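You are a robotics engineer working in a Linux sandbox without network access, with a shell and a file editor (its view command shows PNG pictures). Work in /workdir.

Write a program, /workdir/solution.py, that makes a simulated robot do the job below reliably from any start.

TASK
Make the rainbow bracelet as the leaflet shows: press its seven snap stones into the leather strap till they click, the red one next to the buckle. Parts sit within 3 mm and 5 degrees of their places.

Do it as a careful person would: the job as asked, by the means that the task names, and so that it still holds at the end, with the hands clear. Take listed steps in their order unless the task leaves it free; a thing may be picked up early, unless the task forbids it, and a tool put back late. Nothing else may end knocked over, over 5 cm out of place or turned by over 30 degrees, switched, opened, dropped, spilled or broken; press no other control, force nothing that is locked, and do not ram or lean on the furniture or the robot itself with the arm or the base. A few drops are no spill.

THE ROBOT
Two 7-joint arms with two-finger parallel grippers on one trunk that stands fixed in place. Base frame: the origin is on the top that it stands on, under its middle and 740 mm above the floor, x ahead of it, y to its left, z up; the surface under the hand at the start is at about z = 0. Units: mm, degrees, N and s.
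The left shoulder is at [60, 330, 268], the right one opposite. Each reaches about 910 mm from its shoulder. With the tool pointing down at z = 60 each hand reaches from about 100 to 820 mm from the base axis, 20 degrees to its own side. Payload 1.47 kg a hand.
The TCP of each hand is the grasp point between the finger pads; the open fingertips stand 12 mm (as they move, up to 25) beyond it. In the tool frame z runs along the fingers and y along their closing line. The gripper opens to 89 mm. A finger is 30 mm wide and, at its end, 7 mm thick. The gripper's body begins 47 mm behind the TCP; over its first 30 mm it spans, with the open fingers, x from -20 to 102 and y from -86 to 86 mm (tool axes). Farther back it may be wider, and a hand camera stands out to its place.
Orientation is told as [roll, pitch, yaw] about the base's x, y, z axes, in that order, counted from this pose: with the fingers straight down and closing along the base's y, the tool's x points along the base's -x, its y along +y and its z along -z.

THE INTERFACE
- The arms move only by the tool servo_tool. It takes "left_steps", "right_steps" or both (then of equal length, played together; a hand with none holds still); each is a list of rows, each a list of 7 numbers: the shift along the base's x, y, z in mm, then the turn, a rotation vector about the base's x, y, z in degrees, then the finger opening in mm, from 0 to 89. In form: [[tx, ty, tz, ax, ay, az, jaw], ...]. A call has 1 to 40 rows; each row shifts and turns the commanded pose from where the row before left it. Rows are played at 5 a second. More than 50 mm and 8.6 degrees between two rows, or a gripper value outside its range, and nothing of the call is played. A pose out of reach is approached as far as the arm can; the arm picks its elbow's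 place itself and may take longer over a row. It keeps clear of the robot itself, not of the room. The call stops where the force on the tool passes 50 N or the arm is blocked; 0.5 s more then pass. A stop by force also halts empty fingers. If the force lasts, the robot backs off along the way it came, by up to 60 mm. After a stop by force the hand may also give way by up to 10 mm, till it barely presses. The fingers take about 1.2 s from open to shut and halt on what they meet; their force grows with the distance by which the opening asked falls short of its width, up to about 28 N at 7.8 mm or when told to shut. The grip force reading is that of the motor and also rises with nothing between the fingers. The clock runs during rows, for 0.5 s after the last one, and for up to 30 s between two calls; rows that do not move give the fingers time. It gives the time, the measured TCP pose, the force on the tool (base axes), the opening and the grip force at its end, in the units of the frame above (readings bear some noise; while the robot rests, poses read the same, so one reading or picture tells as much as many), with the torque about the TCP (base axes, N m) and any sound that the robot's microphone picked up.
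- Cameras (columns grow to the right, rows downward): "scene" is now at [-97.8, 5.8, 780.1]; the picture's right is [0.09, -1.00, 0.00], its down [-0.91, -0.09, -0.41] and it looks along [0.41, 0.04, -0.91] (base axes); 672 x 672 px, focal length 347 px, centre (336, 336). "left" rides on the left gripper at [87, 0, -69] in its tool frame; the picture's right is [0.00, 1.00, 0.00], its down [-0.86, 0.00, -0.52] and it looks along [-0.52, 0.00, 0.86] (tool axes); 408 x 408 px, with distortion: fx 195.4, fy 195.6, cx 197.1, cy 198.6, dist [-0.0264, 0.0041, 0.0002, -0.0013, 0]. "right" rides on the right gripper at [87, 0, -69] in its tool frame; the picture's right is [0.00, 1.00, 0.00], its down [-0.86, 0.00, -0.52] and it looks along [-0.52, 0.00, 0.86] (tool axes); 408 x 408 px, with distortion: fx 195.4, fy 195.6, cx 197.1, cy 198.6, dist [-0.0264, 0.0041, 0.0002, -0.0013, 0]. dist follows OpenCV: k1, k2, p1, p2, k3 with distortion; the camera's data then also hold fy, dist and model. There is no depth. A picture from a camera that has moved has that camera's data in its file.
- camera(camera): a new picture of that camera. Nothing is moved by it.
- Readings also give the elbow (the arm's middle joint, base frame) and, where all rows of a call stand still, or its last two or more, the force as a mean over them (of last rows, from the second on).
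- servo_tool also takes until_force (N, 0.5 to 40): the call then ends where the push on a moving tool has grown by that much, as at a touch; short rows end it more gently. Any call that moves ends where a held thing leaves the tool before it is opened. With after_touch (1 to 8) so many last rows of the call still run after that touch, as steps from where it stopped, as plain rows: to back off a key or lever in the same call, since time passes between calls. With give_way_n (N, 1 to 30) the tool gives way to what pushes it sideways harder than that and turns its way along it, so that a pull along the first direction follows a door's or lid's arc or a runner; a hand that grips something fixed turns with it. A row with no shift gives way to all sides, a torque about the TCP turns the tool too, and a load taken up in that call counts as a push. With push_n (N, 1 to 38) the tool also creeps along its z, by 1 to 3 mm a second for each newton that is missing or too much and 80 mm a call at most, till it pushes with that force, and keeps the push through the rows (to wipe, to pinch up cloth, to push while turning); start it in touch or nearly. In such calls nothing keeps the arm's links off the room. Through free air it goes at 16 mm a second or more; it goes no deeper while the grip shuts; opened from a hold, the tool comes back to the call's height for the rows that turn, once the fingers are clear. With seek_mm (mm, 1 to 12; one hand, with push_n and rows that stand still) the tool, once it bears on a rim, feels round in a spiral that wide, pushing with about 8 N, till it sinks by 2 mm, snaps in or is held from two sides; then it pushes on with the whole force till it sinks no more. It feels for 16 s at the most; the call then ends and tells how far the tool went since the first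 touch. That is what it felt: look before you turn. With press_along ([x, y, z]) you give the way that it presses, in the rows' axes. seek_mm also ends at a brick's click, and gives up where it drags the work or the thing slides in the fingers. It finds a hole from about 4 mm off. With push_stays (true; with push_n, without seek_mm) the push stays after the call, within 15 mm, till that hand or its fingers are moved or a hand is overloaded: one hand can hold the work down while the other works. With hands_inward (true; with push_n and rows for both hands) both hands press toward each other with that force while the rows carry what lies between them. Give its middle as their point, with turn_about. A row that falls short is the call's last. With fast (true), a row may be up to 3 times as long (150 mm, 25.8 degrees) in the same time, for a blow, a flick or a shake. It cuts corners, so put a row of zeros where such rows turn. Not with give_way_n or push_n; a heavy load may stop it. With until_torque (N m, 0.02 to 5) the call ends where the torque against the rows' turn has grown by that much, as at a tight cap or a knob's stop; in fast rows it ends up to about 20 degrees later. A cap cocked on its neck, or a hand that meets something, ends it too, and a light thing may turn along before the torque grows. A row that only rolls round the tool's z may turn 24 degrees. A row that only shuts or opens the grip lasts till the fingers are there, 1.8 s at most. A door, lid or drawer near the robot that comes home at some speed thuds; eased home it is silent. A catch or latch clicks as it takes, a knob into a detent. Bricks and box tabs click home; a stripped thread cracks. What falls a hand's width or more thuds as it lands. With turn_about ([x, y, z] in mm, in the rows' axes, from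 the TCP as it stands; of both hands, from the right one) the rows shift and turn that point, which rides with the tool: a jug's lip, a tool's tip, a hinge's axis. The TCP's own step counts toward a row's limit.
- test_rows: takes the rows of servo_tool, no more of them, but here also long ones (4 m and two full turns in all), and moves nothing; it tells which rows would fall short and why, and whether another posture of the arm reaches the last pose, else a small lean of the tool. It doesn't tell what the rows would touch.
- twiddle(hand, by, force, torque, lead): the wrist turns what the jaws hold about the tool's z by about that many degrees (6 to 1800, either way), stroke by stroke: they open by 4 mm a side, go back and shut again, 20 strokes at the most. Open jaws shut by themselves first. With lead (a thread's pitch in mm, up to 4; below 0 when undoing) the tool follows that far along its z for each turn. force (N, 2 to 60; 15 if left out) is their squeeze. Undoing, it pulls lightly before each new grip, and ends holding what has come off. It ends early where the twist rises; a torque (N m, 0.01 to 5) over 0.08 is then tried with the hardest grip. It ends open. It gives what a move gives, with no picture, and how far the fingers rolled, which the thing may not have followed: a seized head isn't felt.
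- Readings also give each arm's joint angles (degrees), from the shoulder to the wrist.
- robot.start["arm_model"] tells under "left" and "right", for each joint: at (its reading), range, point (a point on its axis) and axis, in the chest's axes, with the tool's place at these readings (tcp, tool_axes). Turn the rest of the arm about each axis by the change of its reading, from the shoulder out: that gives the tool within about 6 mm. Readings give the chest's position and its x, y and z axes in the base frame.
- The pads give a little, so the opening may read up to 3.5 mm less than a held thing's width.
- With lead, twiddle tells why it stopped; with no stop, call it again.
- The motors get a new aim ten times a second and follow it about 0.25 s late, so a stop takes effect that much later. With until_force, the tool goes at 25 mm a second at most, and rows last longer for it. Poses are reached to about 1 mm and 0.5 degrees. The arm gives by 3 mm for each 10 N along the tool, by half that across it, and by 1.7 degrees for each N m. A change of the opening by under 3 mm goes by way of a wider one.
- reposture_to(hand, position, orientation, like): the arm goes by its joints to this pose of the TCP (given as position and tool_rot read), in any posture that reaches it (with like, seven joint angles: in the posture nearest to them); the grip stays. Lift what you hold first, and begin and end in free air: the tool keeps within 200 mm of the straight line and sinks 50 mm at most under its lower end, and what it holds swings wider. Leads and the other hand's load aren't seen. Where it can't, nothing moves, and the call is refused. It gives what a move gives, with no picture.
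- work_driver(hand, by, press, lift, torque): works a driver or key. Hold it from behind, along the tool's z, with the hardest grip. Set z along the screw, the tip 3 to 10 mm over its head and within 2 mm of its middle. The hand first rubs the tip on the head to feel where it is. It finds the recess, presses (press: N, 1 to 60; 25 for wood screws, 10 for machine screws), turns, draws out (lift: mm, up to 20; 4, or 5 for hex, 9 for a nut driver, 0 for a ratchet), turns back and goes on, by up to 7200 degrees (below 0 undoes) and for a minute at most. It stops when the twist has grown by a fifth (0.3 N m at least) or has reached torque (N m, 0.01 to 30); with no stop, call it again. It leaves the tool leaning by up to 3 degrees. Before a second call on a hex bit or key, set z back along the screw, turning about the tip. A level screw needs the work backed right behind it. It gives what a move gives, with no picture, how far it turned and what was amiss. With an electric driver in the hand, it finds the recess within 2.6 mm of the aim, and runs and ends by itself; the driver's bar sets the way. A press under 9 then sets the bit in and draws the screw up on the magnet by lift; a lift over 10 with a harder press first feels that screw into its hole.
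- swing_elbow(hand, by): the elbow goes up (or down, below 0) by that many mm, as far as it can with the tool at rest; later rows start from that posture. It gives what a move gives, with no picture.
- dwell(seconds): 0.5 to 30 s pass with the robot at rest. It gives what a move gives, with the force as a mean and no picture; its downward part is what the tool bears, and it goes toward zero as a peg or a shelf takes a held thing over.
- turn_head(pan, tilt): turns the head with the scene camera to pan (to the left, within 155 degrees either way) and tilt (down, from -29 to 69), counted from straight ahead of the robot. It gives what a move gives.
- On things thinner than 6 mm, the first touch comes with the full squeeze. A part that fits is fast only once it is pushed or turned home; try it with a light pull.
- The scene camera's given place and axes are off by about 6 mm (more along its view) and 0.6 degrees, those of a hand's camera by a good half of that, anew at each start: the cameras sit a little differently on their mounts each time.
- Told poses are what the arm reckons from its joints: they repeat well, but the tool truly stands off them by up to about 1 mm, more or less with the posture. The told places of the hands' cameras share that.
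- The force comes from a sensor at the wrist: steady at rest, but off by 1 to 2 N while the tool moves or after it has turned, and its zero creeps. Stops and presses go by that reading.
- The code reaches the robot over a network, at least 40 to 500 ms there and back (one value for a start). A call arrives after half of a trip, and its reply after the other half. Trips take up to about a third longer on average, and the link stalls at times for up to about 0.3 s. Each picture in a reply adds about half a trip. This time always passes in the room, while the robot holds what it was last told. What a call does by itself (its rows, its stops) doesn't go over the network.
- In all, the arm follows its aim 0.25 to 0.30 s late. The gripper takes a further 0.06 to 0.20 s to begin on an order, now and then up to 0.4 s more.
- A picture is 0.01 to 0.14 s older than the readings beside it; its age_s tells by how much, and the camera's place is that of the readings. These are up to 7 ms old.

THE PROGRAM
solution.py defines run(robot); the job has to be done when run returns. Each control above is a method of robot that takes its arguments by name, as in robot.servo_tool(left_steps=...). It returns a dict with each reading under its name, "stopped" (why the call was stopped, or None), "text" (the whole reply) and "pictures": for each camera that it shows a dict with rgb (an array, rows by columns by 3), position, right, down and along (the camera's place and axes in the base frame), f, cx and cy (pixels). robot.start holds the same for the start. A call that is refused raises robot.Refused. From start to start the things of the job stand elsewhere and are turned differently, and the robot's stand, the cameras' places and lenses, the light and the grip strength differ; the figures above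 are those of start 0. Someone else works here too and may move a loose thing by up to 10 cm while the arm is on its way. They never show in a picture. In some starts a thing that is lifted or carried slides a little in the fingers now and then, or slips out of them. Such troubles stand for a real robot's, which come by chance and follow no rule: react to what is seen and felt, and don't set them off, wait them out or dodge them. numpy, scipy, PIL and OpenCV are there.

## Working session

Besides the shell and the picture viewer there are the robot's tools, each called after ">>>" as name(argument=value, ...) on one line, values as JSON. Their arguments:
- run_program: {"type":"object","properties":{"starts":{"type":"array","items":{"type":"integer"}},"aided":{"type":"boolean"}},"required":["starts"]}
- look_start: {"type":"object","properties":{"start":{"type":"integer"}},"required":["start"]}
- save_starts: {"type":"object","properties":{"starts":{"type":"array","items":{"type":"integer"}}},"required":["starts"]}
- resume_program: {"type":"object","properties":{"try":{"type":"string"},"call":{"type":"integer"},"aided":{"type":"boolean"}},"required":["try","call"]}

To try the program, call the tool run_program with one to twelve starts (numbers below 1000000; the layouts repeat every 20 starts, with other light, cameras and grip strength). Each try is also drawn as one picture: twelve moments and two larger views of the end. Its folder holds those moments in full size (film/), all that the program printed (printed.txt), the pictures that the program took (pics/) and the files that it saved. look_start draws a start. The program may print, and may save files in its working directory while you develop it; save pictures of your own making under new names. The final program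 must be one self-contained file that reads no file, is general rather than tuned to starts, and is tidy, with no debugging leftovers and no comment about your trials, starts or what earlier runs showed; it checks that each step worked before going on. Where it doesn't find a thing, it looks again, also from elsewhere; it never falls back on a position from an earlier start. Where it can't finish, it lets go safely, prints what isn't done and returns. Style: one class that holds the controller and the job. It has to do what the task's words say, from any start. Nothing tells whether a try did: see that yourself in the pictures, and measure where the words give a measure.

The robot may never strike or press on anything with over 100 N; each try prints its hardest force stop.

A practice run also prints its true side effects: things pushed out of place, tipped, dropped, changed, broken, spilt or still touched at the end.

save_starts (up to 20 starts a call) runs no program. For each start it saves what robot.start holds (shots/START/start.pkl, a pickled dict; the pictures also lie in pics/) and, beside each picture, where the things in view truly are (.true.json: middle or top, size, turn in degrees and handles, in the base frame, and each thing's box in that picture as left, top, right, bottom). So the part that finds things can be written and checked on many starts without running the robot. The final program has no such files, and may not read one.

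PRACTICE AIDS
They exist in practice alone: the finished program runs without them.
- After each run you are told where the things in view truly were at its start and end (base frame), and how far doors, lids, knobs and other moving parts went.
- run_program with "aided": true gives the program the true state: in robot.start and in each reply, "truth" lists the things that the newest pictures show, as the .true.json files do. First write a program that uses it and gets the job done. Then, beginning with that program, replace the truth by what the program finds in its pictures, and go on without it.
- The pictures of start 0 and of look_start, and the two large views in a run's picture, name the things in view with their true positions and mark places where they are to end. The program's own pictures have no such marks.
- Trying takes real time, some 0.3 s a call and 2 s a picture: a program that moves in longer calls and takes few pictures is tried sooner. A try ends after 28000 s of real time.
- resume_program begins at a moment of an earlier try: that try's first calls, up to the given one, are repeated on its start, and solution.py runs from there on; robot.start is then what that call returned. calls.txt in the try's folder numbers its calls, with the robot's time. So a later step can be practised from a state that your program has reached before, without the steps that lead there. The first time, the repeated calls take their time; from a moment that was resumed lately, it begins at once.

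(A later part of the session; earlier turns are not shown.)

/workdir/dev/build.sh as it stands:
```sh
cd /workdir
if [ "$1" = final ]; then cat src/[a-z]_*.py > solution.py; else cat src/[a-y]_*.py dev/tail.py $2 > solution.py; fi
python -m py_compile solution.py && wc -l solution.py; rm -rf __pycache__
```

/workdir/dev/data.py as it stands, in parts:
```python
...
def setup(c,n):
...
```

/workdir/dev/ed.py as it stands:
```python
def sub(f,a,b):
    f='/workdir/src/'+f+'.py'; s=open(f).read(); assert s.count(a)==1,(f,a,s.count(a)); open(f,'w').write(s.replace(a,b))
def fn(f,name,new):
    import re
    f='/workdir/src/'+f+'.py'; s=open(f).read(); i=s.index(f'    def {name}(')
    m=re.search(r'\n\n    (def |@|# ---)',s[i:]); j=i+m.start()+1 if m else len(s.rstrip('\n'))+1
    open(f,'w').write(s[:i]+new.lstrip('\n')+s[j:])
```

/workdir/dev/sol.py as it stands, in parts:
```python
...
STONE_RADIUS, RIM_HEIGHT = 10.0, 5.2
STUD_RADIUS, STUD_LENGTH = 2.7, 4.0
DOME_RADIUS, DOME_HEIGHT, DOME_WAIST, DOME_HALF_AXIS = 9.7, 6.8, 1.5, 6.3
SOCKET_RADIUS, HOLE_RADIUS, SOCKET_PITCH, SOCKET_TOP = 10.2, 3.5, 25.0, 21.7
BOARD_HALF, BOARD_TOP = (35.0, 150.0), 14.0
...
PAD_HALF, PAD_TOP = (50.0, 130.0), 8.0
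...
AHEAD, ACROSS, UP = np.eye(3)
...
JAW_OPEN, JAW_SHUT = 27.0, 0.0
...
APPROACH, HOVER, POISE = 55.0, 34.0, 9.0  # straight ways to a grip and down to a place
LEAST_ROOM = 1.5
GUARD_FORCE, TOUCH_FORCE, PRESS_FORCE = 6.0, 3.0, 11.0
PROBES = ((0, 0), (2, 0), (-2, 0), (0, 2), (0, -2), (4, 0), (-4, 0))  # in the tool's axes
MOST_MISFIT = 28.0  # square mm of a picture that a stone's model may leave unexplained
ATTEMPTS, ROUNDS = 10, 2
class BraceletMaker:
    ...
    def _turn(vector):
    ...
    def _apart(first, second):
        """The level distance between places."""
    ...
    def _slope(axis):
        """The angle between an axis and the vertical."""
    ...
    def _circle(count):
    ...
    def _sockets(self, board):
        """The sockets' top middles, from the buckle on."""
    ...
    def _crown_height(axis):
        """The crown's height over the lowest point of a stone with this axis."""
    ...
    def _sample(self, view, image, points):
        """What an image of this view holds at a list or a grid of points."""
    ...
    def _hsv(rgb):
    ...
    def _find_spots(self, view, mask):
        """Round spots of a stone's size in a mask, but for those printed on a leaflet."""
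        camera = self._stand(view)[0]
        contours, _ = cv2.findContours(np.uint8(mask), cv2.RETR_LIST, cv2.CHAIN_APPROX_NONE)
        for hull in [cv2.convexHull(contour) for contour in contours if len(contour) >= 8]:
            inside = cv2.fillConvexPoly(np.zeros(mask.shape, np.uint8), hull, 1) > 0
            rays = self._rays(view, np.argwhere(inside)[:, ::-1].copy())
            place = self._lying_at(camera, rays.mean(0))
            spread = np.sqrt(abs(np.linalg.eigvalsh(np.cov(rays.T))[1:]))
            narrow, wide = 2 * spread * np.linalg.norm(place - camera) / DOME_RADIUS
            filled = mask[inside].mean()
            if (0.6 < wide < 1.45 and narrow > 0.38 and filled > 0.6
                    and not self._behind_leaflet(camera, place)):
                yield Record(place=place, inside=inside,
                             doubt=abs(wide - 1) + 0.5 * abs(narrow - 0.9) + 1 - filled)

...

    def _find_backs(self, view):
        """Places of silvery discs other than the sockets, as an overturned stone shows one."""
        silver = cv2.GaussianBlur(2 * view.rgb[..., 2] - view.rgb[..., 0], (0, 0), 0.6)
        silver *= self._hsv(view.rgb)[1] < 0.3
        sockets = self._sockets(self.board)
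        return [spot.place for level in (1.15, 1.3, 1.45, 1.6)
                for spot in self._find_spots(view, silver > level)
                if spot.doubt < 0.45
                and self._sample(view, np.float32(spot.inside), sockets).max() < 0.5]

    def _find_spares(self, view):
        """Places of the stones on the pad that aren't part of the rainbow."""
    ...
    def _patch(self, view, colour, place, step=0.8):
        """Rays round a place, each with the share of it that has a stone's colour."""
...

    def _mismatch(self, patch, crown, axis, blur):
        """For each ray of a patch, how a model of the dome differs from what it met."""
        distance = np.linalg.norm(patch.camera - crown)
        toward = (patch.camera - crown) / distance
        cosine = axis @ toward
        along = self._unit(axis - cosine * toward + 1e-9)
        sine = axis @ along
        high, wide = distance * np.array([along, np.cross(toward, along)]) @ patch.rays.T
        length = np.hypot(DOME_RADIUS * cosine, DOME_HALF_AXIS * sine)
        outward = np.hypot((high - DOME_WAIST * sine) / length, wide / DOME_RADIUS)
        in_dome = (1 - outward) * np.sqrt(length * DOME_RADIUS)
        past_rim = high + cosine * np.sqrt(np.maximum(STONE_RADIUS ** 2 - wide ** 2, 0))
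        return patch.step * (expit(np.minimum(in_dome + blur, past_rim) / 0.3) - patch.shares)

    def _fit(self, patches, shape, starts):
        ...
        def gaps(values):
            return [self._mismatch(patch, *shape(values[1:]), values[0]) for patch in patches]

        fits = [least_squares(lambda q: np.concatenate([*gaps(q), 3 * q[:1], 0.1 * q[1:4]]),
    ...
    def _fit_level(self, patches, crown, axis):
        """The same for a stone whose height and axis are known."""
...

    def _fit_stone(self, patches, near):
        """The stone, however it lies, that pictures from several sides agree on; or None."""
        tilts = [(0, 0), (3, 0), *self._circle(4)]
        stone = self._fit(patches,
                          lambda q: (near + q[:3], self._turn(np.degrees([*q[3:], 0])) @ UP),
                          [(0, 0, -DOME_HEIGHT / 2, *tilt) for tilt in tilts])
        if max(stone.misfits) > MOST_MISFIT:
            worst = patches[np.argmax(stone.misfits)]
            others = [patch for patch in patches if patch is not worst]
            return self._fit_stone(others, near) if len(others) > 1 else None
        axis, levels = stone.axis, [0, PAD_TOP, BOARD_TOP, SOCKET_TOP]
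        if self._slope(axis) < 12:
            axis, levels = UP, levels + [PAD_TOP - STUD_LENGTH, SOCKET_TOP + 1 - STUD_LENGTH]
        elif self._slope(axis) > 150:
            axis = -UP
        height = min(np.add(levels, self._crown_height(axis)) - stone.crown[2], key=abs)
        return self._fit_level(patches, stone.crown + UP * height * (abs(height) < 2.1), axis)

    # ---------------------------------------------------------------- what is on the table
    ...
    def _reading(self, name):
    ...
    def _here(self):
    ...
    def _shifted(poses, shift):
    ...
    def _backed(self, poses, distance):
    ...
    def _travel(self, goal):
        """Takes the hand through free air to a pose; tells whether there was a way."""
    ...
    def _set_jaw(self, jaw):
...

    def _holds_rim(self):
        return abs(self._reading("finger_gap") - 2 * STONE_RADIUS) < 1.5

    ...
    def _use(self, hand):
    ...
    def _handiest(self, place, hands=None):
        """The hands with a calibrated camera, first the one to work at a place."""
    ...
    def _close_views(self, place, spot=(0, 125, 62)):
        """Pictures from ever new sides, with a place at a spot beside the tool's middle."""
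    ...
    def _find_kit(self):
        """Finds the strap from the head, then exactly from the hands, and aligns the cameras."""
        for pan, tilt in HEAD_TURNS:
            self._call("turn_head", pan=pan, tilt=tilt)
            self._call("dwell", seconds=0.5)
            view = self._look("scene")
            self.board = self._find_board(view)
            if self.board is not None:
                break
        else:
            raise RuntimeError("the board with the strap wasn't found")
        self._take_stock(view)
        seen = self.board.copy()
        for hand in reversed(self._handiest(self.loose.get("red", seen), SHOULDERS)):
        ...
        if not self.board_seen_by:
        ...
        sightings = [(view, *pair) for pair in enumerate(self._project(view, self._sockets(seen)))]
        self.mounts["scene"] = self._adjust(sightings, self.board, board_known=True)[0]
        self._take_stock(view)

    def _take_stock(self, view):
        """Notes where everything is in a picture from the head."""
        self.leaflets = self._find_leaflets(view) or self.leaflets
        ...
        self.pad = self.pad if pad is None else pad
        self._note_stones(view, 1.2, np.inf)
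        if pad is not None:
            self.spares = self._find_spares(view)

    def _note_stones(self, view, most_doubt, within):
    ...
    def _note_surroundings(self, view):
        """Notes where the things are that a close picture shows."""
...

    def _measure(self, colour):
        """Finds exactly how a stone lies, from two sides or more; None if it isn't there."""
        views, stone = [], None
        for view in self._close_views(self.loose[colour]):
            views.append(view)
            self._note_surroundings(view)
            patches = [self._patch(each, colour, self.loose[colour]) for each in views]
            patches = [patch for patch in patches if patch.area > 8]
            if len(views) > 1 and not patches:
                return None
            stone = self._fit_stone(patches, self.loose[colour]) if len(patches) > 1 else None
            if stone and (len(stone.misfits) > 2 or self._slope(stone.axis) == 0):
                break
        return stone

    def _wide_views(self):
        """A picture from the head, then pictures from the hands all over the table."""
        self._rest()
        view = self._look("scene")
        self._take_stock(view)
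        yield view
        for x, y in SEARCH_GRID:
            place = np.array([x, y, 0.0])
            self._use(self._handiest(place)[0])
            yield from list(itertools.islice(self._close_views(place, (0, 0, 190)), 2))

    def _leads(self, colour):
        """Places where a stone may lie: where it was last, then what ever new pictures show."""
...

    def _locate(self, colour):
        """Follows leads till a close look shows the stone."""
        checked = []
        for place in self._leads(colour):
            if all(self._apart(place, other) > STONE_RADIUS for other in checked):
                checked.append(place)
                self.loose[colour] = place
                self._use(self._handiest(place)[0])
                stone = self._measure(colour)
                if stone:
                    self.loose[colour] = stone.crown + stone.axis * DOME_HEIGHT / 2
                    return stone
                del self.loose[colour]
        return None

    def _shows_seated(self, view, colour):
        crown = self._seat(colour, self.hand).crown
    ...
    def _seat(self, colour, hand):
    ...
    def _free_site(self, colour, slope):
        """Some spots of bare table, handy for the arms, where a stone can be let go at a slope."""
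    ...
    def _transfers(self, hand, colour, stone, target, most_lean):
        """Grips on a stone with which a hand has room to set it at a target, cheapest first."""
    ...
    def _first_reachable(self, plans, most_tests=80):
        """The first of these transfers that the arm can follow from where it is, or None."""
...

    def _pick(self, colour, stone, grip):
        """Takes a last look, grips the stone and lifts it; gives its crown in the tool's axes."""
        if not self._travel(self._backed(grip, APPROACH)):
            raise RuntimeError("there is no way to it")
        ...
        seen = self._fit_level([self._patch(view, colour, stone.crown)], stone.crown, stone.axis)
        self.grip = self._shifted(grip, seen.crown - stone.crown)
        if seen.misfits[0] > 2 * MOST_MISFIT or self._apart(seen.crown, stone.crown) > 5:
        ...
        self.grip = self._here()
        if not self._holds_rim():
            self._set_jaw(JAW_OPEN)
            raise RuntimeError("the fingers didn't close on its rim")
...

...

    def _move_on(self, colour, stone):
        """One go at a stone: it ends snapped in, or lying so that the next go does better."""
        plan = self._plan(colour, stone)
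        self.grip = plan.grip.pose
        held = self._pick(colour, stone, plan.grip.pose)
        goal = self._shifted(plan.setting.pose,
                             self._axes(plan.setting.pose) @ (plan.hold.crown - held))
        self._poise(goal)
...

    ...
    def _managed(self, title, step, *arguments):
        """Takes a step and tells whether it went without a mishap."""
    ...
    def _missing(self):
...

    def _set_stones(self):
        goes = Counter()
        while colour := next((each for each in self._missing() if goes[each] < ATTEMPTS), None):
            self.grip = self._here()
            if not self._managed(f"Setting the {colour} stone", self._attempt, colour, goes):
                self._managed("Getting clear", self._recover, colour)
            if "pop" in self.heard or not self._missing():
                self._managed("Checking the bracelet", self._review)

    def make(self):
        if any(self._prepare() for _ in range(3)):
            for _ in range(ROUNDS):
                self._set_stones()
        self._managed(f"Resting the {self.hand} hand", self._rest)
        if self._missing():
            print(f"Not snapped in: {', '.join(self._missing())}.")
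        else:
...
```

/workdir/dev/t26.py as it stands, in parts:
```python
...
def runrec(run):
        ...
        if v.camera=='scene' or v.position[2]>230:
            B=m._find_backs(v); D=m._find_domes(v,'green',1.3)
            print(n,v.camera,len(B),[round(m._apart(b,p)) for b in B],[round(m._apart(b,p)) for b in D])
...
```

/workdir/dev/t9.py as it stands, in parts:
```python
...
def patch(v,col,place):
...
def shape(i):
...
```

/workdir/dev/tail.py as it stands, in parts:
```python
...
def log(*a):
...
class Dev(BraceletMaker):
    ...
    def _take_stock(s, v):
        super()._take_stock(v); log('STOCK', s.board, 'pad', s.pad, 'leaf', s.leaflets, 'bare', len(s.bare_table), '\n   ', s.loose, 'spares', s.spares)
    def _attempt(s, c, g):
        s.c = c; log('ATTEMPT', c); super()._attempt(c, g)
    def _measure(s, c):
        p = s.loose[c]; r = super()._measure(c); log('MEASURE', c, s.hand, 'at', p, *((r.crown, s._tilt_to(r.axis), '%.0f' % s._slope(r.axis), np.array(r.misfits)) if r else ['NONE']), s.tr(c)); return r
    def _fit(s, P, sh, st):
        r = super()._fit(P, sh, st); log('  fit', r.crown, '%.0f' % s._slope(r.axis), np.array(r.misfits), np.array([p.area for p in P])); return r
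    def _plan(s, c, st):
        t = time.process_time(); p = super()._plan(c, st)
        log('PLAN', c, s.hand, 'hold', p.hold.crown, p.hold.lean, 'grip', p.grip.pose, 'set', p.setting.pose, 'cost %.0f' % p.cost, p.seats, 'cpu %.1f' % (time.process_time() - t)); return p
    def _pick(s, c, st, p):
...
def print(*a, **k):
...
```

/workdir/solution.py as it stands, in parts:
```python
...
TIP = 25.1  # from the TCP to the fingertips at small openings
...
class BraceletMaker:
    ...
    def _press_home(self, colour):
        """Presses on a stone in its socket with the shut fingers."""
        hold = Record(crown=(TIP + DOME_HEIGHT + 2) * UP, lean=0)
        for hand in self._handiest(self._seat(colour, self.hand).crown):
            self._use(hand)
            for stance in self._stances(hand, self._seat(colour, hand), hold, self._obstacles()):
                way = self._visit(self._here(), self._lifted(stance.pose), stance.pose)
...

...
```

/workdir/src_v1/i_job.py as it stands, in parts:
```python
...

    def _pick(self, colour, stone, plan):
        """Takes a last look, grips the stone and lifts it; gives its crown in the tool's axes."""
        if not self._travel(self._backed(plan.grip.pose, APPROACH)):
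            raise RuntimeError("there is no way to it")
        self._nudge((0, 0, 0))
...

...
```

View /tmp/a.png

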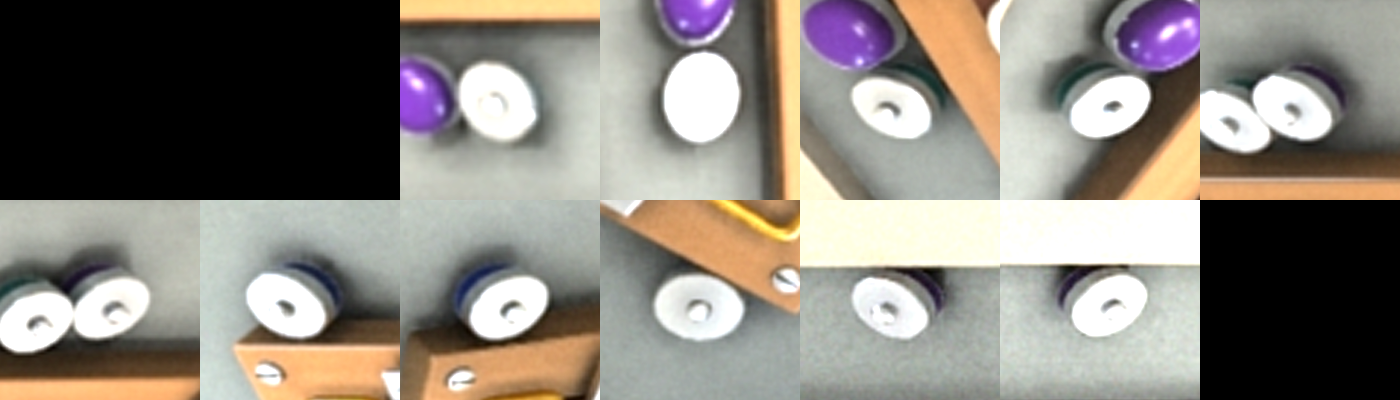

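```bash
cd /workdir/dev; python - <<'E'
from ed import *
fn('d_find','_find_backs','''
    def _find_backs(self, view):
        """Places of silvery discs, as an overturned stone shows one, but for sockets and spares."""
        silver = cv2.GaussianBlur(2 * view.rgb[..., 2] - view.rgb[..., 0], (0, 0), 0.6)
        silver *= self._hsv(view.rgb)[1] < 0.3
        known = np.array([*self._sockets(self.board), *self.spares])
        return [spot.place for level in (1.15, 1.3, 1.45, 1.6)
                for spot in self._find_spots(view, silver > level)
                if spot.doubt < 0.5 and self._sample(view, 1.0 * spot.inside, known).max() < 0.5]
''')
fn('d_find','_fit_stone','''
    def _fit_stone(self, patches, near):
        """The stone with its dome in sight that pictures from several sides agree on, or None."""
        stone = self._fit(patches,
                          lambda q: (near + q[:3], self._turn(np.degrees([*q[3:], 0])) @ UP),
                          [(0, 0, -DOME_HEIGHT / 2, *tilt) for tilt in [(0, 0), *self._circle(4)]])
        if max(stone.misfits) > MOST_MISFIT:
            worst = patches[np.argmax(stone.misfits)]
            others = [patch for patch in patches if patch is not worst]
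            return self._fit_stone(others, near) if len(others) > 1 else None
        axis, levels = stone.axis, [0, PAD_TOP, BOARD_TOP, SOCKET_TOP]
        if self._slope(axis) > 135 or stone.crown[2] < self._crown_height(axis) - 4:
            return None
        if self._slope(axis) < 12:
            axis, levels = UP, levels + [PAD_TOP - STUD_LENGTH, SOCKET_TOP + 1 - STUD_LENGTH]
        height = min(np.add(levels, self._crown_height(axis)) - stone.crown[2], key=abs)
        return self._fit_level(patches, stone.crown + UP * height * (abs(height) < 2.1), axis)
''')
fn('g_see','_measure','''
    def _measure(self, colour):
        """Finds exactly how a stone lies, from two sides or more; None if it isn't there."""
        views, stone = [], None
        for view in self._close_views(self.loose[colour]):
            views.append(view)
            self._note_surroundings(view)
            if len(views) < 2:
                continue
            near = self.loose[colour]
            patches = [self._patch(each, colour, near) for each in views]
            patches = [patch for patch in patches if patch.area > 3]
            if all(patch.area < 60 for patch in patches):
                backs = [place for each in views for place in self._find_backs(each)
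                         if self._apart(place, near) < STONE_RADIUS]
                if not backs and not patches:
                    return None
                if backs and patches:
                    return Record(crown=np.median(backs, axis=0) - UP * RIM_HEIGHT, axis=-UP)
            elif len(patches) > 1:
                stone = self._fit_stone(patches, near)
                if stone and (len(stone.misfits) > 2 or self._slope(stone.axis) == 0):
                    break
        return stone
''')
sub('g_see','''        self._note_stones(view, 1.2, np.inf)
        if pad is not None:
            self.spares = self._find_spares(view)
''','''        self._note_stones(view, 1.2, np.inf)
''')
sub('g_see','''board_known=True)[0]
        self._take_stock(view)
''','''board_known=True)[0]
        self._take_stock(view)
        if self.pad is not None:
            self.spares = self._find_spares(view)
''')
E
sed -i 's/np.array(r.misfits)) if r else/np.array(getattr(r, "misfits", []))) if r else/' tail.py
cat > t30.py <<'E'
from t26 import *
from multiprocessing import Pool
def do(run):
    c=runrec(run); last=[]; out=[]; E=[]
    for l in open(f'/workdir/runs/{run}/log.txt'):
        k=re.match(r"  #(\d+) camera {'camera': '(left|right)",l)
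        if k: last.append(int(k[1]))
        if l.startswith(('ATTEMPT','STOCK')): last=[]
        k=re.match(r'MEASURE (\w+) (\w+) at \[(.*?)\] (.*)TRUE (\[.*?\]) tilt (\d+)',l)
        if k:
            ns=[n for n in last if n in c.F and c.M[n]['state'][c.M[n]['hand']+'_position'][2]<150]; last=[]
            if not ns: continue
            col=k[1]; p=np.array(k[3].split(),float); t=np.array(eval(k[5])); tilt=int(k[6])
            V=[setup(c,n)[1] for n in ns]; m,_=setup(c,ns[0]); m.loose=dict(m.loose); m.loose[col]=p
            m.spares=next(x['spares'] for x in c.M.values() if len(x['board_seen_by'])==2)
            m._close_views=lambda place:iter(V); st=m._measure(col); there=m._apart(p,t)<12
            if st:
                e=st.crown-t-1.2*st.axis; ds=m._slope(st.axis)-tilt; E.append((tilt,*e,ds))
                if abs(e).max()>2.2 or abs(ds)>10: out.append(f'{run} {col} {ns} BAD tilt {tilt} {t} e {e} slope {m._slope(st.axis):.0f}')
            elif there or 'NONE' not in k[4]: out.append(f'{run} {col} {ns} NONE tilt {tilt} {t} lead {p} was {k[4][:30]}')
    return out,E
if __name__=='__main__':
    runs=[d.split('/')[-1] for d in sorted(glob.glob('/workdir/runs/'+sys.argv[1]))]
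    R=Pool(os.cpu_count()).map(do,runs); E=np.array([e for r in R for e in r[1]])
    for r in R:
        for l in r[0]: print(l)
    for lo,hi in ((0,5),(5,60),(60,140),(140,181)):
        x=E[(E[:,0]>=lo)&(E[:,0]<hi)]
        if len(x): print(lo,hi,len(x),x.mean(0),x.std(0))
E
nproc; time OMP_NUM_THREADS=1 python t30.py '01[47]_*'
```

```text
2
014_start20 blue [359, 363, 367, 371] NONE tilt 90 [280. 205.  18.] lead [287.3 172.6  20. ] was [286.9 173.   22.1] [-138.4  -
014_start23 green [269, 273, 277, 281] NONE tilt 137 [160.  71.  10.] lead [163.7  83.8  12. ] was [159.6  69.8   8.3] [ 53.3 125
014_start27 green [246, 250, 260] NONE tilt 180 [187.  55.   8.] lead [167.7  35.7  12. ] was [168.2  36.4   7.7] [-91.5 116
014_start27 teal [1166, 1170, 1174] BAD tilt 180 [208. -25.   8.] e [-0.22 -2.32  0.  ] slope 180
017_start25 orange [105, 109, 113] NONE tilt 180 [388.  54.  16.] lead [404.1  45.1  20. ] was [403.6  42.   17.7] [180.   0.
017_start25 orange [136, 140, 144] NONE tilt 180 [388.  58.  16.] lead [403.6  42.   14.3] was [403.3  41.3  14.8] [180.   0.
017_start25 orange [160, 164, 168] NONE tilt 180 [388.  58.  16.] lead [403.3  41.3  11.4] was [403.9  40.8   6.8] [180.   0.
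017_start25 orange [173, 177, 181, 185] NONE tilt 180 [388.  58.  16.] lead [403.9  40.8   3.4] was [404.5  40.8  -2.1] [180.   0.
017_start25 orange [192, 196, 200] NONE tilt 180 [388.  58.  16.] lead [404.5  40.8  -5.5] was [413.6  49.3  -9.8] [180.   0.
017_start25 orange [220, 224, 228] BAD tilt 180 [388.  58.  16.] e [ 8.37 32.31  0.  ] slope 180
017_start25 orange [279, 283, 287] NONE tilt 180 [ 354. -149.    8.] lead [ 358.1 -161.3   12. ] was [ 357.5 -152.6    9.6] [180.  
017_start25 purple [1244, 1248] NONE tilt 180 [283. -17.   8.] lead [282.6 -15.4  12. ] was NONE 
017_start25 purple [1284, 1288] BAD tilt 180 [283. -17.   8.] e [-5.1  18.71  0.  ] slope 180
017_start25 teal [1432, 1436] BAD tilt 180 [278.   3.   8.] e [  4.21 -20.87   0.  ] slope 180
017_start27 green [235, 239, 243, 253] BAD tilt 90 [335.  13.  10.] e [-3.67  3.83  8.07] slope 96
017_start28 blue [781, 785, 789, 793] NONE tilt 180 [129.  60.   8.] lead [141.   59.7  12. ] was [129.9  59.7   6.8] [180.   0.
017_start33 red [114, 118, 122] NONE tilt 180 [ 195. -115.    8.] lead [ 204.2 -119.7   12. ] was [ 198.4 -115.9    9.4] [180.  
0 5 175 [ 0.   -0.25 -0.09 -0.    0.  ] [0.   0.63 0.5  0.   0.  ]
5 60 36 [26.47 -0.74 -0.14  0.35 -2.48] [3.45 0.46 0.44 0.17 3.03]
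60 140 17 [90.   -0.32  0.09  0.53  0.75] [0.   0.94 1.16 1.89 2.6 ]
140 181 40 [180.     0.47   0.5    0.     0.  ] [0.   1.78 6.81 0.   0.  ]
real	1m15.176s
user	2m8.026s
sys	0m0.732s
```

```bash
cd /workdir; for d in runs/01[37]_*; do echo -n "$d "; grep -A1 STOCK $d/log.txt | sed -n 5p | sed 's/.*spares//; s/array//g'; done; grep -A1 STOCK runs/017_start25/log.txt | sed -n 2p | sed 's/.*spares//; s/array//g'
```

```text
runs/013_start10  [([291.9,  98. ,  13.2]), ([335.5,  97.7,  13.2]), ([344.5,  -1.3,  13.2]), ([345.9, 100.9,  13.2])]
runs/013_start11  [([243.9, -10.9,  13.2]), ([293.7, -10.1,  13.2]), ([ 295.7, -111. ,   13.2])]
runs/013_start12  [([238. ,  19.6,  13.2]), ([302.5, -72.3,  13.2]), ([287.4,  27.9,  13.2])]
runs/013_start14  [([350.3, 143.4,  13.2]), ([399.8, 148.2,  13.2]), ([408. ,  49.6,  13.2])]
runs/013_start15  [([344.3,  87.9,  13.2]), ([386.3,  85.7,  13.2]), ([394.7, -10.9,  13.2]), ([397.6,  90.3,  13.2])]
runs/013_start16  [([343.4,  89.6,  13.2]), ([392.7, -10.8,  13.2]), ([392.6,  88. ,  13.2])]
runs/013_start17  [([244.9, 137.5,  13.2]), ([293.7, 139.3,  13.2]), ([294.6,  39.8,  13.2])]
runs/013_start19  [([345. , 190.2,  13.2]), ([342.8, 239. ,  13.2]), ([393.8, 186.7,  13.2]), ([395.9,  89.6,  13.2])]
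runs/013_start5  [([343.2,  87. ,  13.2]), ([392.2, -11.8,  13.2]), ([385.1,  84.2,  13.2]), ([396.4,  89.3,  13.2])]
runs/013_start6  [([293.9,  88.9,  13.2]), ([342.5, -11.3,  13.2]), ([340.7,  87.3,  13.2])]
runs/013_start8  [([343.3,  90.8,  13.2]), ([385.3,  88.7,  13.2]), ([393.3,  -8.5,  13.2]), ([396.4,  92.3,  13.2])]
runs/013_start9  [([296.8, 189.5,  13.2]), ([346.4,  88.9,  13.2]), ([346.1, 190.4,  13.2])]
runs/017_start21  [([295.7, 189. ,  13.2]), ([344.6,  89.2,  13.2]), ([345.1, 187.6,  13.2])]
runs/017_start25  [([343.3,  88. ,  13.2]), ([385.4,  87.7,  13.2]), ([394.6, -10.1,  13.2]), ([396.9,  90.6,  13.2])]
runs/017_start26  [([295.1,  87.9,  13.2]), ([344.2,  88.1,  13.2]), ([345.6, -10.8,  13.2])]
runs/017_start27  [([246.2,  88.7,  13.2]), ([299.7, -10.7,  13.2]), ([296.8,  92.1,  13.2])]
runs/017_start28  [([344.2,  88.7,  13.2]), ([394.7, -11.3,  13.2]), ([394.1,  89.6,  13.2])]
runs/017_start31  [([243.6, -11.8,  13.2]), ([ 296.7, -110.2,   13.2]), ([288.8, -11.3,  13.2]), ([299.1,  -8.1,  13.2])]
runs/017_start33  [([242.4, 138.1,  13.2]), ([291.9,  39.2,  13.2]), ([292.5, 136.2,  13.2])]
runs/017_start38  [([293.5,  88.7,  13.2]), ([343. ,  89.4,  13.2]), ([344.1, -10.4,  13.2])]
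 [([339.5,  99.2,  13.2]), ([381.7,  99.4,  13.2]), ([391.5,   1.5,  13.2]), ([393.1, 102.3,  13.2])]
```

```bash
cd /workdir/dev; python - <<'E'
from ed import *
fn('d_find','_find_backs','''
    def _find_backs(self, view):
        """Places of silvery discs, as an overturned stone shows one, but for sockets and spares."""
        silver = cv2.GaussianBlur(2 * view.rgb[..., 2] - view.rgb[..., 0], (0, 0), 0.6)
        silver *= self._hsv(view.rgb)[1] < 0.3
        known = np.array([*self._sockets(self.board), *self.spares])
        return [spot.place for level in (1.15, 1.3, 1.45, 1.6)
                for spot in self._find_spots(view, silver > level) if spot.doubt < 0.5
                and np.linalg.norm(np.cross(known - spot.place, spot.ray), axis=1).min() > 13]
''')
sub('d_find','yield Record(place=place, inside=inside,','yield Record(place=place, ray=rays.mean(0), inside=inside,')
sub('d_find','''    def _mismatch(self, patch, crown, axis, blur):
        """For each ray of a patch, how a model of the dome differs from what it met."""''','''    def _dome(self, patch, crown, axis, blur=0.0):
        """For each ray of a patch, the share of it that meets the dome of such a stone."""''')
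sub('d_find','return patch.step * (expit(np.minimum(in_dome + blur, past_rim) / 0.3) - patch.shares)','return expit(np.minimum(in_dome + blur, past_rim) / 0.3)')
sub('d_find','''            return [self._mismatch(patch, *shape(values[1:]), values[0]) for patch in patches]
''','''            return [patch.step * (self._dome(patch, *shape(values[1:]), values[0]) - patch.shares)
                    for patch in patches]
''')
sub('d_find','''    def _fit_stone(self''','''    def _fit_overturned(self, views, patches, near):
        """A stone near a place that shows its back, and under it the patches' colour; or None."""
        crowns = np.array([back - UP * RIM_HEIGHT for view in views
                           for back in self._find_backs(view) if self._apart(back, near) < 16])
        shown = [sum(self._dome(patch, crown, -UP) @ patch.shares * patch.step ** 2
                     for patch in patches) for crown in crowns]
        if max(shown, default=0) < 4:
            return None
        same = self._apart(crowns, crowns[np.argmax(shown)]) < 5
        return Record(crown=crowns[same].mean(0), axis=-UP)

    def _fit_stone(self''')
fn('g_see','_measure','''
    def _measure(self, colour):
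        """Finds exactly how a stone lies, from two sides or more; None if it isn't there."""
        views, stone = [], None
        for view in self._close_views(self.loose[colour]):
            views.append(view)
            self._note_surroundings(view)
            if len(views) < 2:
                continue
            patches = [self._patch(each, colour, self.loose[colour]) for each in views]
            patches = [patch for patch in patches if patch.area > 3]
            if len(patches) > 1 and any(patch.area > 40 for patch in patches):
                stone = self._fit_stone(patches, self.loose[colour])
            if stone is None:
                overturned = self._fit_overturned(views, patches, self.loose[colour])
                if overturned or not patches:
                    return overturned
            elif len(stone.misfits) > 2 or self._slope(stone.axis) == 0:
                break
        return stone
''')
sub('d_find','self._slope(axis) > 135','self._slope(axis) > 145')
E
time OMP_NUM_THREADS=1 python t30.py '01[47]_*'
```

```text
014_start20 blue [359, 363, 367, 371] NONE tilt 90 [280. 205.  18.] lead [287.3 172.6  20. ] was [286.9 173.   22.1] [-138.4  -
014_start27 green [246, 250, 260] NONE tilt 180 [187.  55.   8.] lead [167.7  35.7  12. ] was [168.2  36.4   7.7] [-91.5 116
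014_start27 teal [1166, 1170, 1174] BAD tilt 180 [208. -25.   8.] e [ 0.22 -2.57  0.  ] slope 180
017_start25 orange [105, 109, 113] NONE tilt 180 [388.  54.  16.] lead [404.1  45.1  20. ] was [403.6  42.   17.7] [180.   0.
017_start25 orange [136, 140, 144] NONE tilt 180 [388.  58.  16.] lead [403.6  42.   14.3] was [403.3  41.3  14.8] [180.   0.
017_start25 orange [160, 164, 168] NONE tilt 180 [388.  58.  16.] lead [403.3  41.3  11.4] was [403.9  40.8   6.8] [180.   0.
017_start25 orange [173, 177, 181, 185] NONE tilt 180 [388.  58.  16.] lead [403.9  40.8   3.4] was [404.5  40.8  -2.1] [180.   0.
017_start25 orange [192, 196, 200] NONE tilt 180 [388.  58.  16.] lead [404.5  40.8  -5.5] was [413.6  49.3  -9.8] [180.   0.
017_start25 purple [1244, 1248] NONE tilt 180 [283. -17.   8.] lead [282.6 -15.4  12. ] was NONE 
017_start27 green [235, 239, 243, 253] BAD tilt 90 [335.  13.  10.] e [-3.67  3.83  8.07] slope 96
0 5 175 [ 0.   -0.25 -0.09 -0.    0.  ] [0.   0.63 0.5  0.   0.  ]
5 60 36 [26.47 -0.74 -0.14  0.35 -2.48] [3.45 0.46 0.44 0.17 3.03]
60 140 18 [92.61 -0.37  0.04  0.46  0.68] [10.77  0.94  1.15  1.86  2.54]
140 181 40 [180.     0.26  -0.25  -0.     0.  ] [0.   0.69 0.9  0.   0.  ]
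real	1m23.063s
user	2m27.357s
sys	0m0.557s
```

```bash
cd /workdir/dev; python - <<'E'
from ed import *
fn('h_plan','_plan','''
    def _plan(self, colour, stone, may_seat):
        """The best transfer for a stone.

        That is one to its socket; else one to bare table that brings it nearer to upright;
        else one that lifts it out as it lies, with the grip for an upright stone.
        """
        lying = self._slope(stone.axis)
        options = [(stone, None)] * may_seat + [(stone, 0)]
        options += [(stone, slope) for slope in (40, 90) if slope < lying - 20]
        options += [(Record(crown=stone.crown - stone.axis, axis=UP), 0)]
        for (gripped, slope), hand in itertools.product(options, self._handiest(stone.crown)):
            seats = slope is None
            target = self._seat(colour, hand) if seats else self._free_site(colour, slope)
            most_lean = 30 if seats or self._slope(gripped.axis) < 20 else 180
            plans = self._transfers(hand, colour, gripped, target, most_lean)
            if plans:
                self._use(hand)
                plan = self._first_reachable(plans)
                if plan:
                    plan.seats = seats
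                    return plan
        raise RuntimeError("no grip reaches it")
''')
fn('g_see','_locate','''
    def _locate(self, colour):
        """Follows leads till a close look shows the stone."""
        checked = []
        for place in self._leads(colour):
            if all(self._apart(place, other) > STONE_RADIUS for other in checked):
                checked.append(place)
                self.loose[colour] = place
                self._use(self._handiest(place)[0])
                stone = self._measure(colour)
                if stone:
                    self.loose[colour] = stone.crown - stone.axis + 4 * UP
                    return stone
                del self.loose[colour]
        raise RuntimeError("it is nowhere to be seen")
''')
sub('i_job','''    def _pick(self, colour, stone, grip):
        """Takes a last look, grips the stone and lifts it; gives its crown in the tool's axes."""
        if not self._travel(self._backed(grip, APPROACH)):''','''    def _pick(self, colour, stone, plan):
        """Takes a last look, grips the stone and lifts it; gives its crown in the tool's axes."""
        self.grip = plan.grip.pose
        if not self._travel(self._backed(self.grip, APPROACH)):''')
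sub('i_job','self._shifted(grip, seen','self._shifted(self.grip, seen')
sub('i_job','''        if not self._holds_rim():
            self._set_jaw(JAW_OPEN)''','''        if not self._holds_stone(RIM_SLACK if plan.seats else 4 * RIM_SLACK):
            self._set_jaw(JAW_OPEN)''')
sub('i_job','if not self._holds_rim():','if not self._holds_stone(RIM_SLACK):')
fn('f_move','_holds_rim','''
    def _holds_stone(self, slack):
        return abs(self._reading("finger_gap") - 2 * STONE_RADIUS) < slack
''')
sub('a_head','LEAST_ROOM = 1.5\n','LEAST_ROOM, RIM_SLACK = 1.5, 1.5  # round the fingers; in their reading of a rim\'s width\n')
sub('i_job','''    def _move_on(self, colour, stone):
        """One go at a stone: it ends snapped in, or lying so that the next go does better."""
        plan = self._plan(colour, stone)
        self.grip = plan.grip.pose
        held = self._pick(colour, stone, plan.grip.pose)
''','''    def _move_on(self, colour, may_seat):
        """One go at a stone: it ends snapped in, or lying so that the next go does better."""
        stone = self._locate(colour)
        plan = self._plan(colour, stone, may_seat)
        held = self._pick(colour, stone, plan)
''')
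fn('i_job','_attempt','''
    def _handle(self, colour, may_seat):
        self.grip = self._here()
        if not self._managed(f"Moving the {colour} stone", self._move_on, colour, may_seat):
            self._managed("Getting clear", self._recover, colour)

    def _make_room(self, colour):
        """Lays aside the rainbow's loose stones that are close to this one."""
        place = self.loose[colour]
        for other, its_place in list(self.loose.items()):
            if other != colour and self._apart(place, its_place) < 4 * STONE_RADIUS:
                self._handle(other, may_seat=False)
''')
fn('i_job','_set_stones','''
    def _set_stones(self):
        """Works through the missing stones in order. A search in vain counts for many goes."""
        goes = Counter()
        while colour := next((each for each in self._missing() if goes[each] < ATTEMPTS), None):
            if not goes[colour]:
                self.failed_grips = []
            goes[colour] += 1
            self._handle(colour, may_seat=len(self.failed_grips) % 3 < 2)
            if colour not in (*self.loose, *self.seated):
                goes[colour] += ATTEMPTS // 2
            elif len(self.failed_grips) == 3:
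                self._make_room(colour)
            if "pop" in self.heard or not self._missing():
                self._managed("Checking the bracelet", self._review)
''')
s=open('tail.py').read()
s=s.replace('''    def _attempt(s, c, g):
        s.c = c; log('ATTEMPT', c); super()._attempt(c, g)''','''    def _move_on(s, c, g):
        s.c = c; log('ATTEMPT', c, g); super()._move_on(c, g)''').replace('def _plan(s, c, st):','def _plan(s, c, st, ms):').replace('_plan(c, st)','_plan(c, st, ms)')
open('tail.py','w').write(s)
E
cd ..; grep -B3 -A12 "INJECTED pop" runs/017_start26/log.txt | cut -c1-200 | tail -5; grep -A28 "CONFIRM \['red', 'orange'\]" runs/017_start26/log.txt | cut -c1-200 | head -22; grep -B8 "no hand reaches" runs/017_start21/log.txt | cut -c1-200
```

```text
  #122 camera {'camera': 'right'} 
  fit [173.6  89.1  26.9] 0 [10.2] [286.]
CONFIRM ['orange'] [] ['TRUE [175.0, 90.0, 26.0] tilt 0']
  #123 camera {'camera': 'right'} 
  fit [174.  114.1  26.9] 0 [5.8] [319.7]
CONFIRM ['red', 'orange'] [] ['TRUE [175.0, 115.0, 26.0] tilt 0', 'TRUE [175.0, 90.0, 26.0] tilt 0']
  #126 t157.0 r 12r [ -0.4  24.7 -23.6]  p [174.5, 114.7, 79.7] [0.2, 0.0, -0.4] F [0.3, 0.5, 0.3] gap 26.8  
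  #127 t158.0 r 2r [ 0.2 -0.5 -9.9] {'until_force': 6.0} p [174.9, 114.0, 70.2] [0.1, 0.0, 0.0] F [0.0, -0.1, 0.1] gap 26.8  
  #128 t159.5 r 1r [0. 0. 0.]  p [174.9, 113.9, 70.2] [0.2, 0.0, 0.0] F [0.0, -0.2, 0.1] gap 0.0  
  #129 t163.7 r 22r [  0.   0. -22.] {'until_force': 11.0} p [175.2, 114.2, 57.9] [0.1, 0.0, 0.0] F [0.1, -0.3, 0.9] gap 0.0  STOP stopped in row 18 (right hand): the force on the tool changed by as m
  #130 t165.1 r 4r [ 0.  0. 55.]  p [175.3, 114.3, 113.4] [0.0, -0.1, -0.1] F [0.4, -0.1, -0.3] gap 0.0  
  #131 t166.5 r 1r [0. 0. 0.]  p [175.2, 114.2, 113.1] [-0.1, -0.1, 0.0] F [0.2, -0.2, -0.4] gap 26.8  
  #134 t167.8 r 2r [ -0.6 -25.  -32.3]  p [174.3, 89.0, 80.5] [-0.1, -0.1, 0.0] F [0.0, 0.6, -0.3] gap 26.8  
  #135 t169.1 r 3r [  0.3   0.2 -10.7] {'until_force': 6.0} p [174.7, 89.4, 70.1] [-0.1, 0.0, -0.6] F [0.1, 0.4, 0.3] gap 26.8  
  #136 t170.5 r 1r [0. 0. 0.]  p [174.7, 89.4, 70.1] [-0.1, 0.0, -0.6] F [0.0, 0.1, 0.3] gap 0.0  
  #137 t174.7 r 22r [  0.   0. -22.] {'until_force': 11.0} p [174.7, 89.8, 57.9] [-0.1, 0.0, -0.5] F [0.0, -0.4, 1.0] gap 0.0  STOP stopped in row 18 (right hand): the force on the tool changed by as 
  #138 t176.1 r 4r [ 0.  0. 55.]  p [174.9, 89.3, 113.3] [0.0, 0.0, -0.6] F [-0.1, 0.0, -0.1] gap 0.0  
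  #139 t177.5 r 1r [0. 0. 0.]  p [174.8, 89.4, 113.2] [0.0, 0.0, -0.6] F [0.0, 0.0, -0.3] gap 26.8  
ATTEMPT yellow
  #141 t179.2 r 5r [119.6  76.5 -31.2]  p [293.6, 165.7, 81.9] [0.2, 0.2, 0.0] F [-0.1, -0.2, -0.5] gap 26.8  
  #143 camera {'camera': 'right'} 
  #145 t183.0 r 8r [ -22.1 -247.8    0.2]  p [271.5, -83.0, 81.9] [-0.1, -0.1, -9.8] F [0.1, -0.5, -0.4] gap 26.8  
  #147 camera {'camera': 'right'} 
  fit [294.4  39.9  13.6] 6 [2.1 2.7] [260.4 242.3]
  fit [294.4  40.   13.2] 0 [3.3 5.3] [260.4 242.3]
MEASURE yellow right at [294.4  40.9  20. ] [294.4  40.   13.2] [0. 0. 0.] 0 [3.3 5.3] TRUE [295.0, 40.0, 12.0] tilt 0
PLAN yellow right hold [ 0.   0.  21.4] 0 grip [294.4  40.   34.6   0.    0.  269.8] set [174.5  64.2  48.3   0.    0.  269.8] cost 10 True cpu 0.2
  #139 test 6r right hand would fall short: row 1, 2, 3, 4, 5, 6 (row 1: the arm would meet the other arm; short by 5.0 mm and 41.0 degrees; another posture of the arm reaches the last 
  #140 test 4r right hand would fall short: row 2, 3, 4 (row 2: the arm would meet the other arm; short by 11.0 mm and 41.0 degrees; no clear posture reaches the last pose from here; it
  #141 test 6r right hand would fall short: row 1, 2, 3, 4, 5, 6 (row 1: the arm would meet the other arm; short by 5.0 mm and 42.0 degrees; no clear posture reaches the last pose from 
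  #142 test 4r right hand would fall short: row 2, 3, 4 (row 2: the arm would meet the other arm; short by 10.0 mm and 40.0 degrees; no clear posture reaches the last pose from here; it
  #143 test 6r right hand would fall short: row 1, 2, 3, 4, 5, 6 (row 1: the arm would meet the other arm; short by 5.0 mm and 45.0 degrees; no clear posture reaches the last pose from 
  #144 test 4r right hand would fall short: row 2, 3, 4 (row 2: the arm would meet the other arm; short by 10.0 mm and 40.0 degrees; no clear posture reaches the last pose from here; it
  #145 test 6r right hand would fall short: row 1, 2, 3, 4, 5, 6 (row 1: the arm would meet the other arm; short by 5.0 mm and 46.0 degrees; no clear posture reaches the last pose from 
  #147 t138.3 r 20r [ 117.8 -616.8  235.7]  p [299.7, -399.3, 339.8] [-0.1, 0.2, -179.9] F [-0.6, 0.3, 0.0] gap 26.2  
PRINT Pressing the red stone home: no hand reaches it
```

```bash
cd /workdir/dev; python - <<'E'
from ed import *
sub('i_job','''        hold = Record(crown=(TIP + DOME_HEIGHT + 2) * UP, lean=0)
        for hand in self._handiest(self._seat(colour, self.hand).crown):
            self._use(hand)
''','''        hands = self._handiest(self._seat(colour, self.hand).crown)
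        for hand, lean in itertools.product(hands, (0, 10)):
            self._use(hand)
            hold = Record(crown=(TIP + DOME_HEIGHT + 2) * UP, lean=lean)
''')
E
cd ..; bash dev/build.sh dev dev/exp2.py; python -m pyflakes solution.py 2>&1 | head
```

```text
1290 solution.py
python3.13: No module named pyflakes
```

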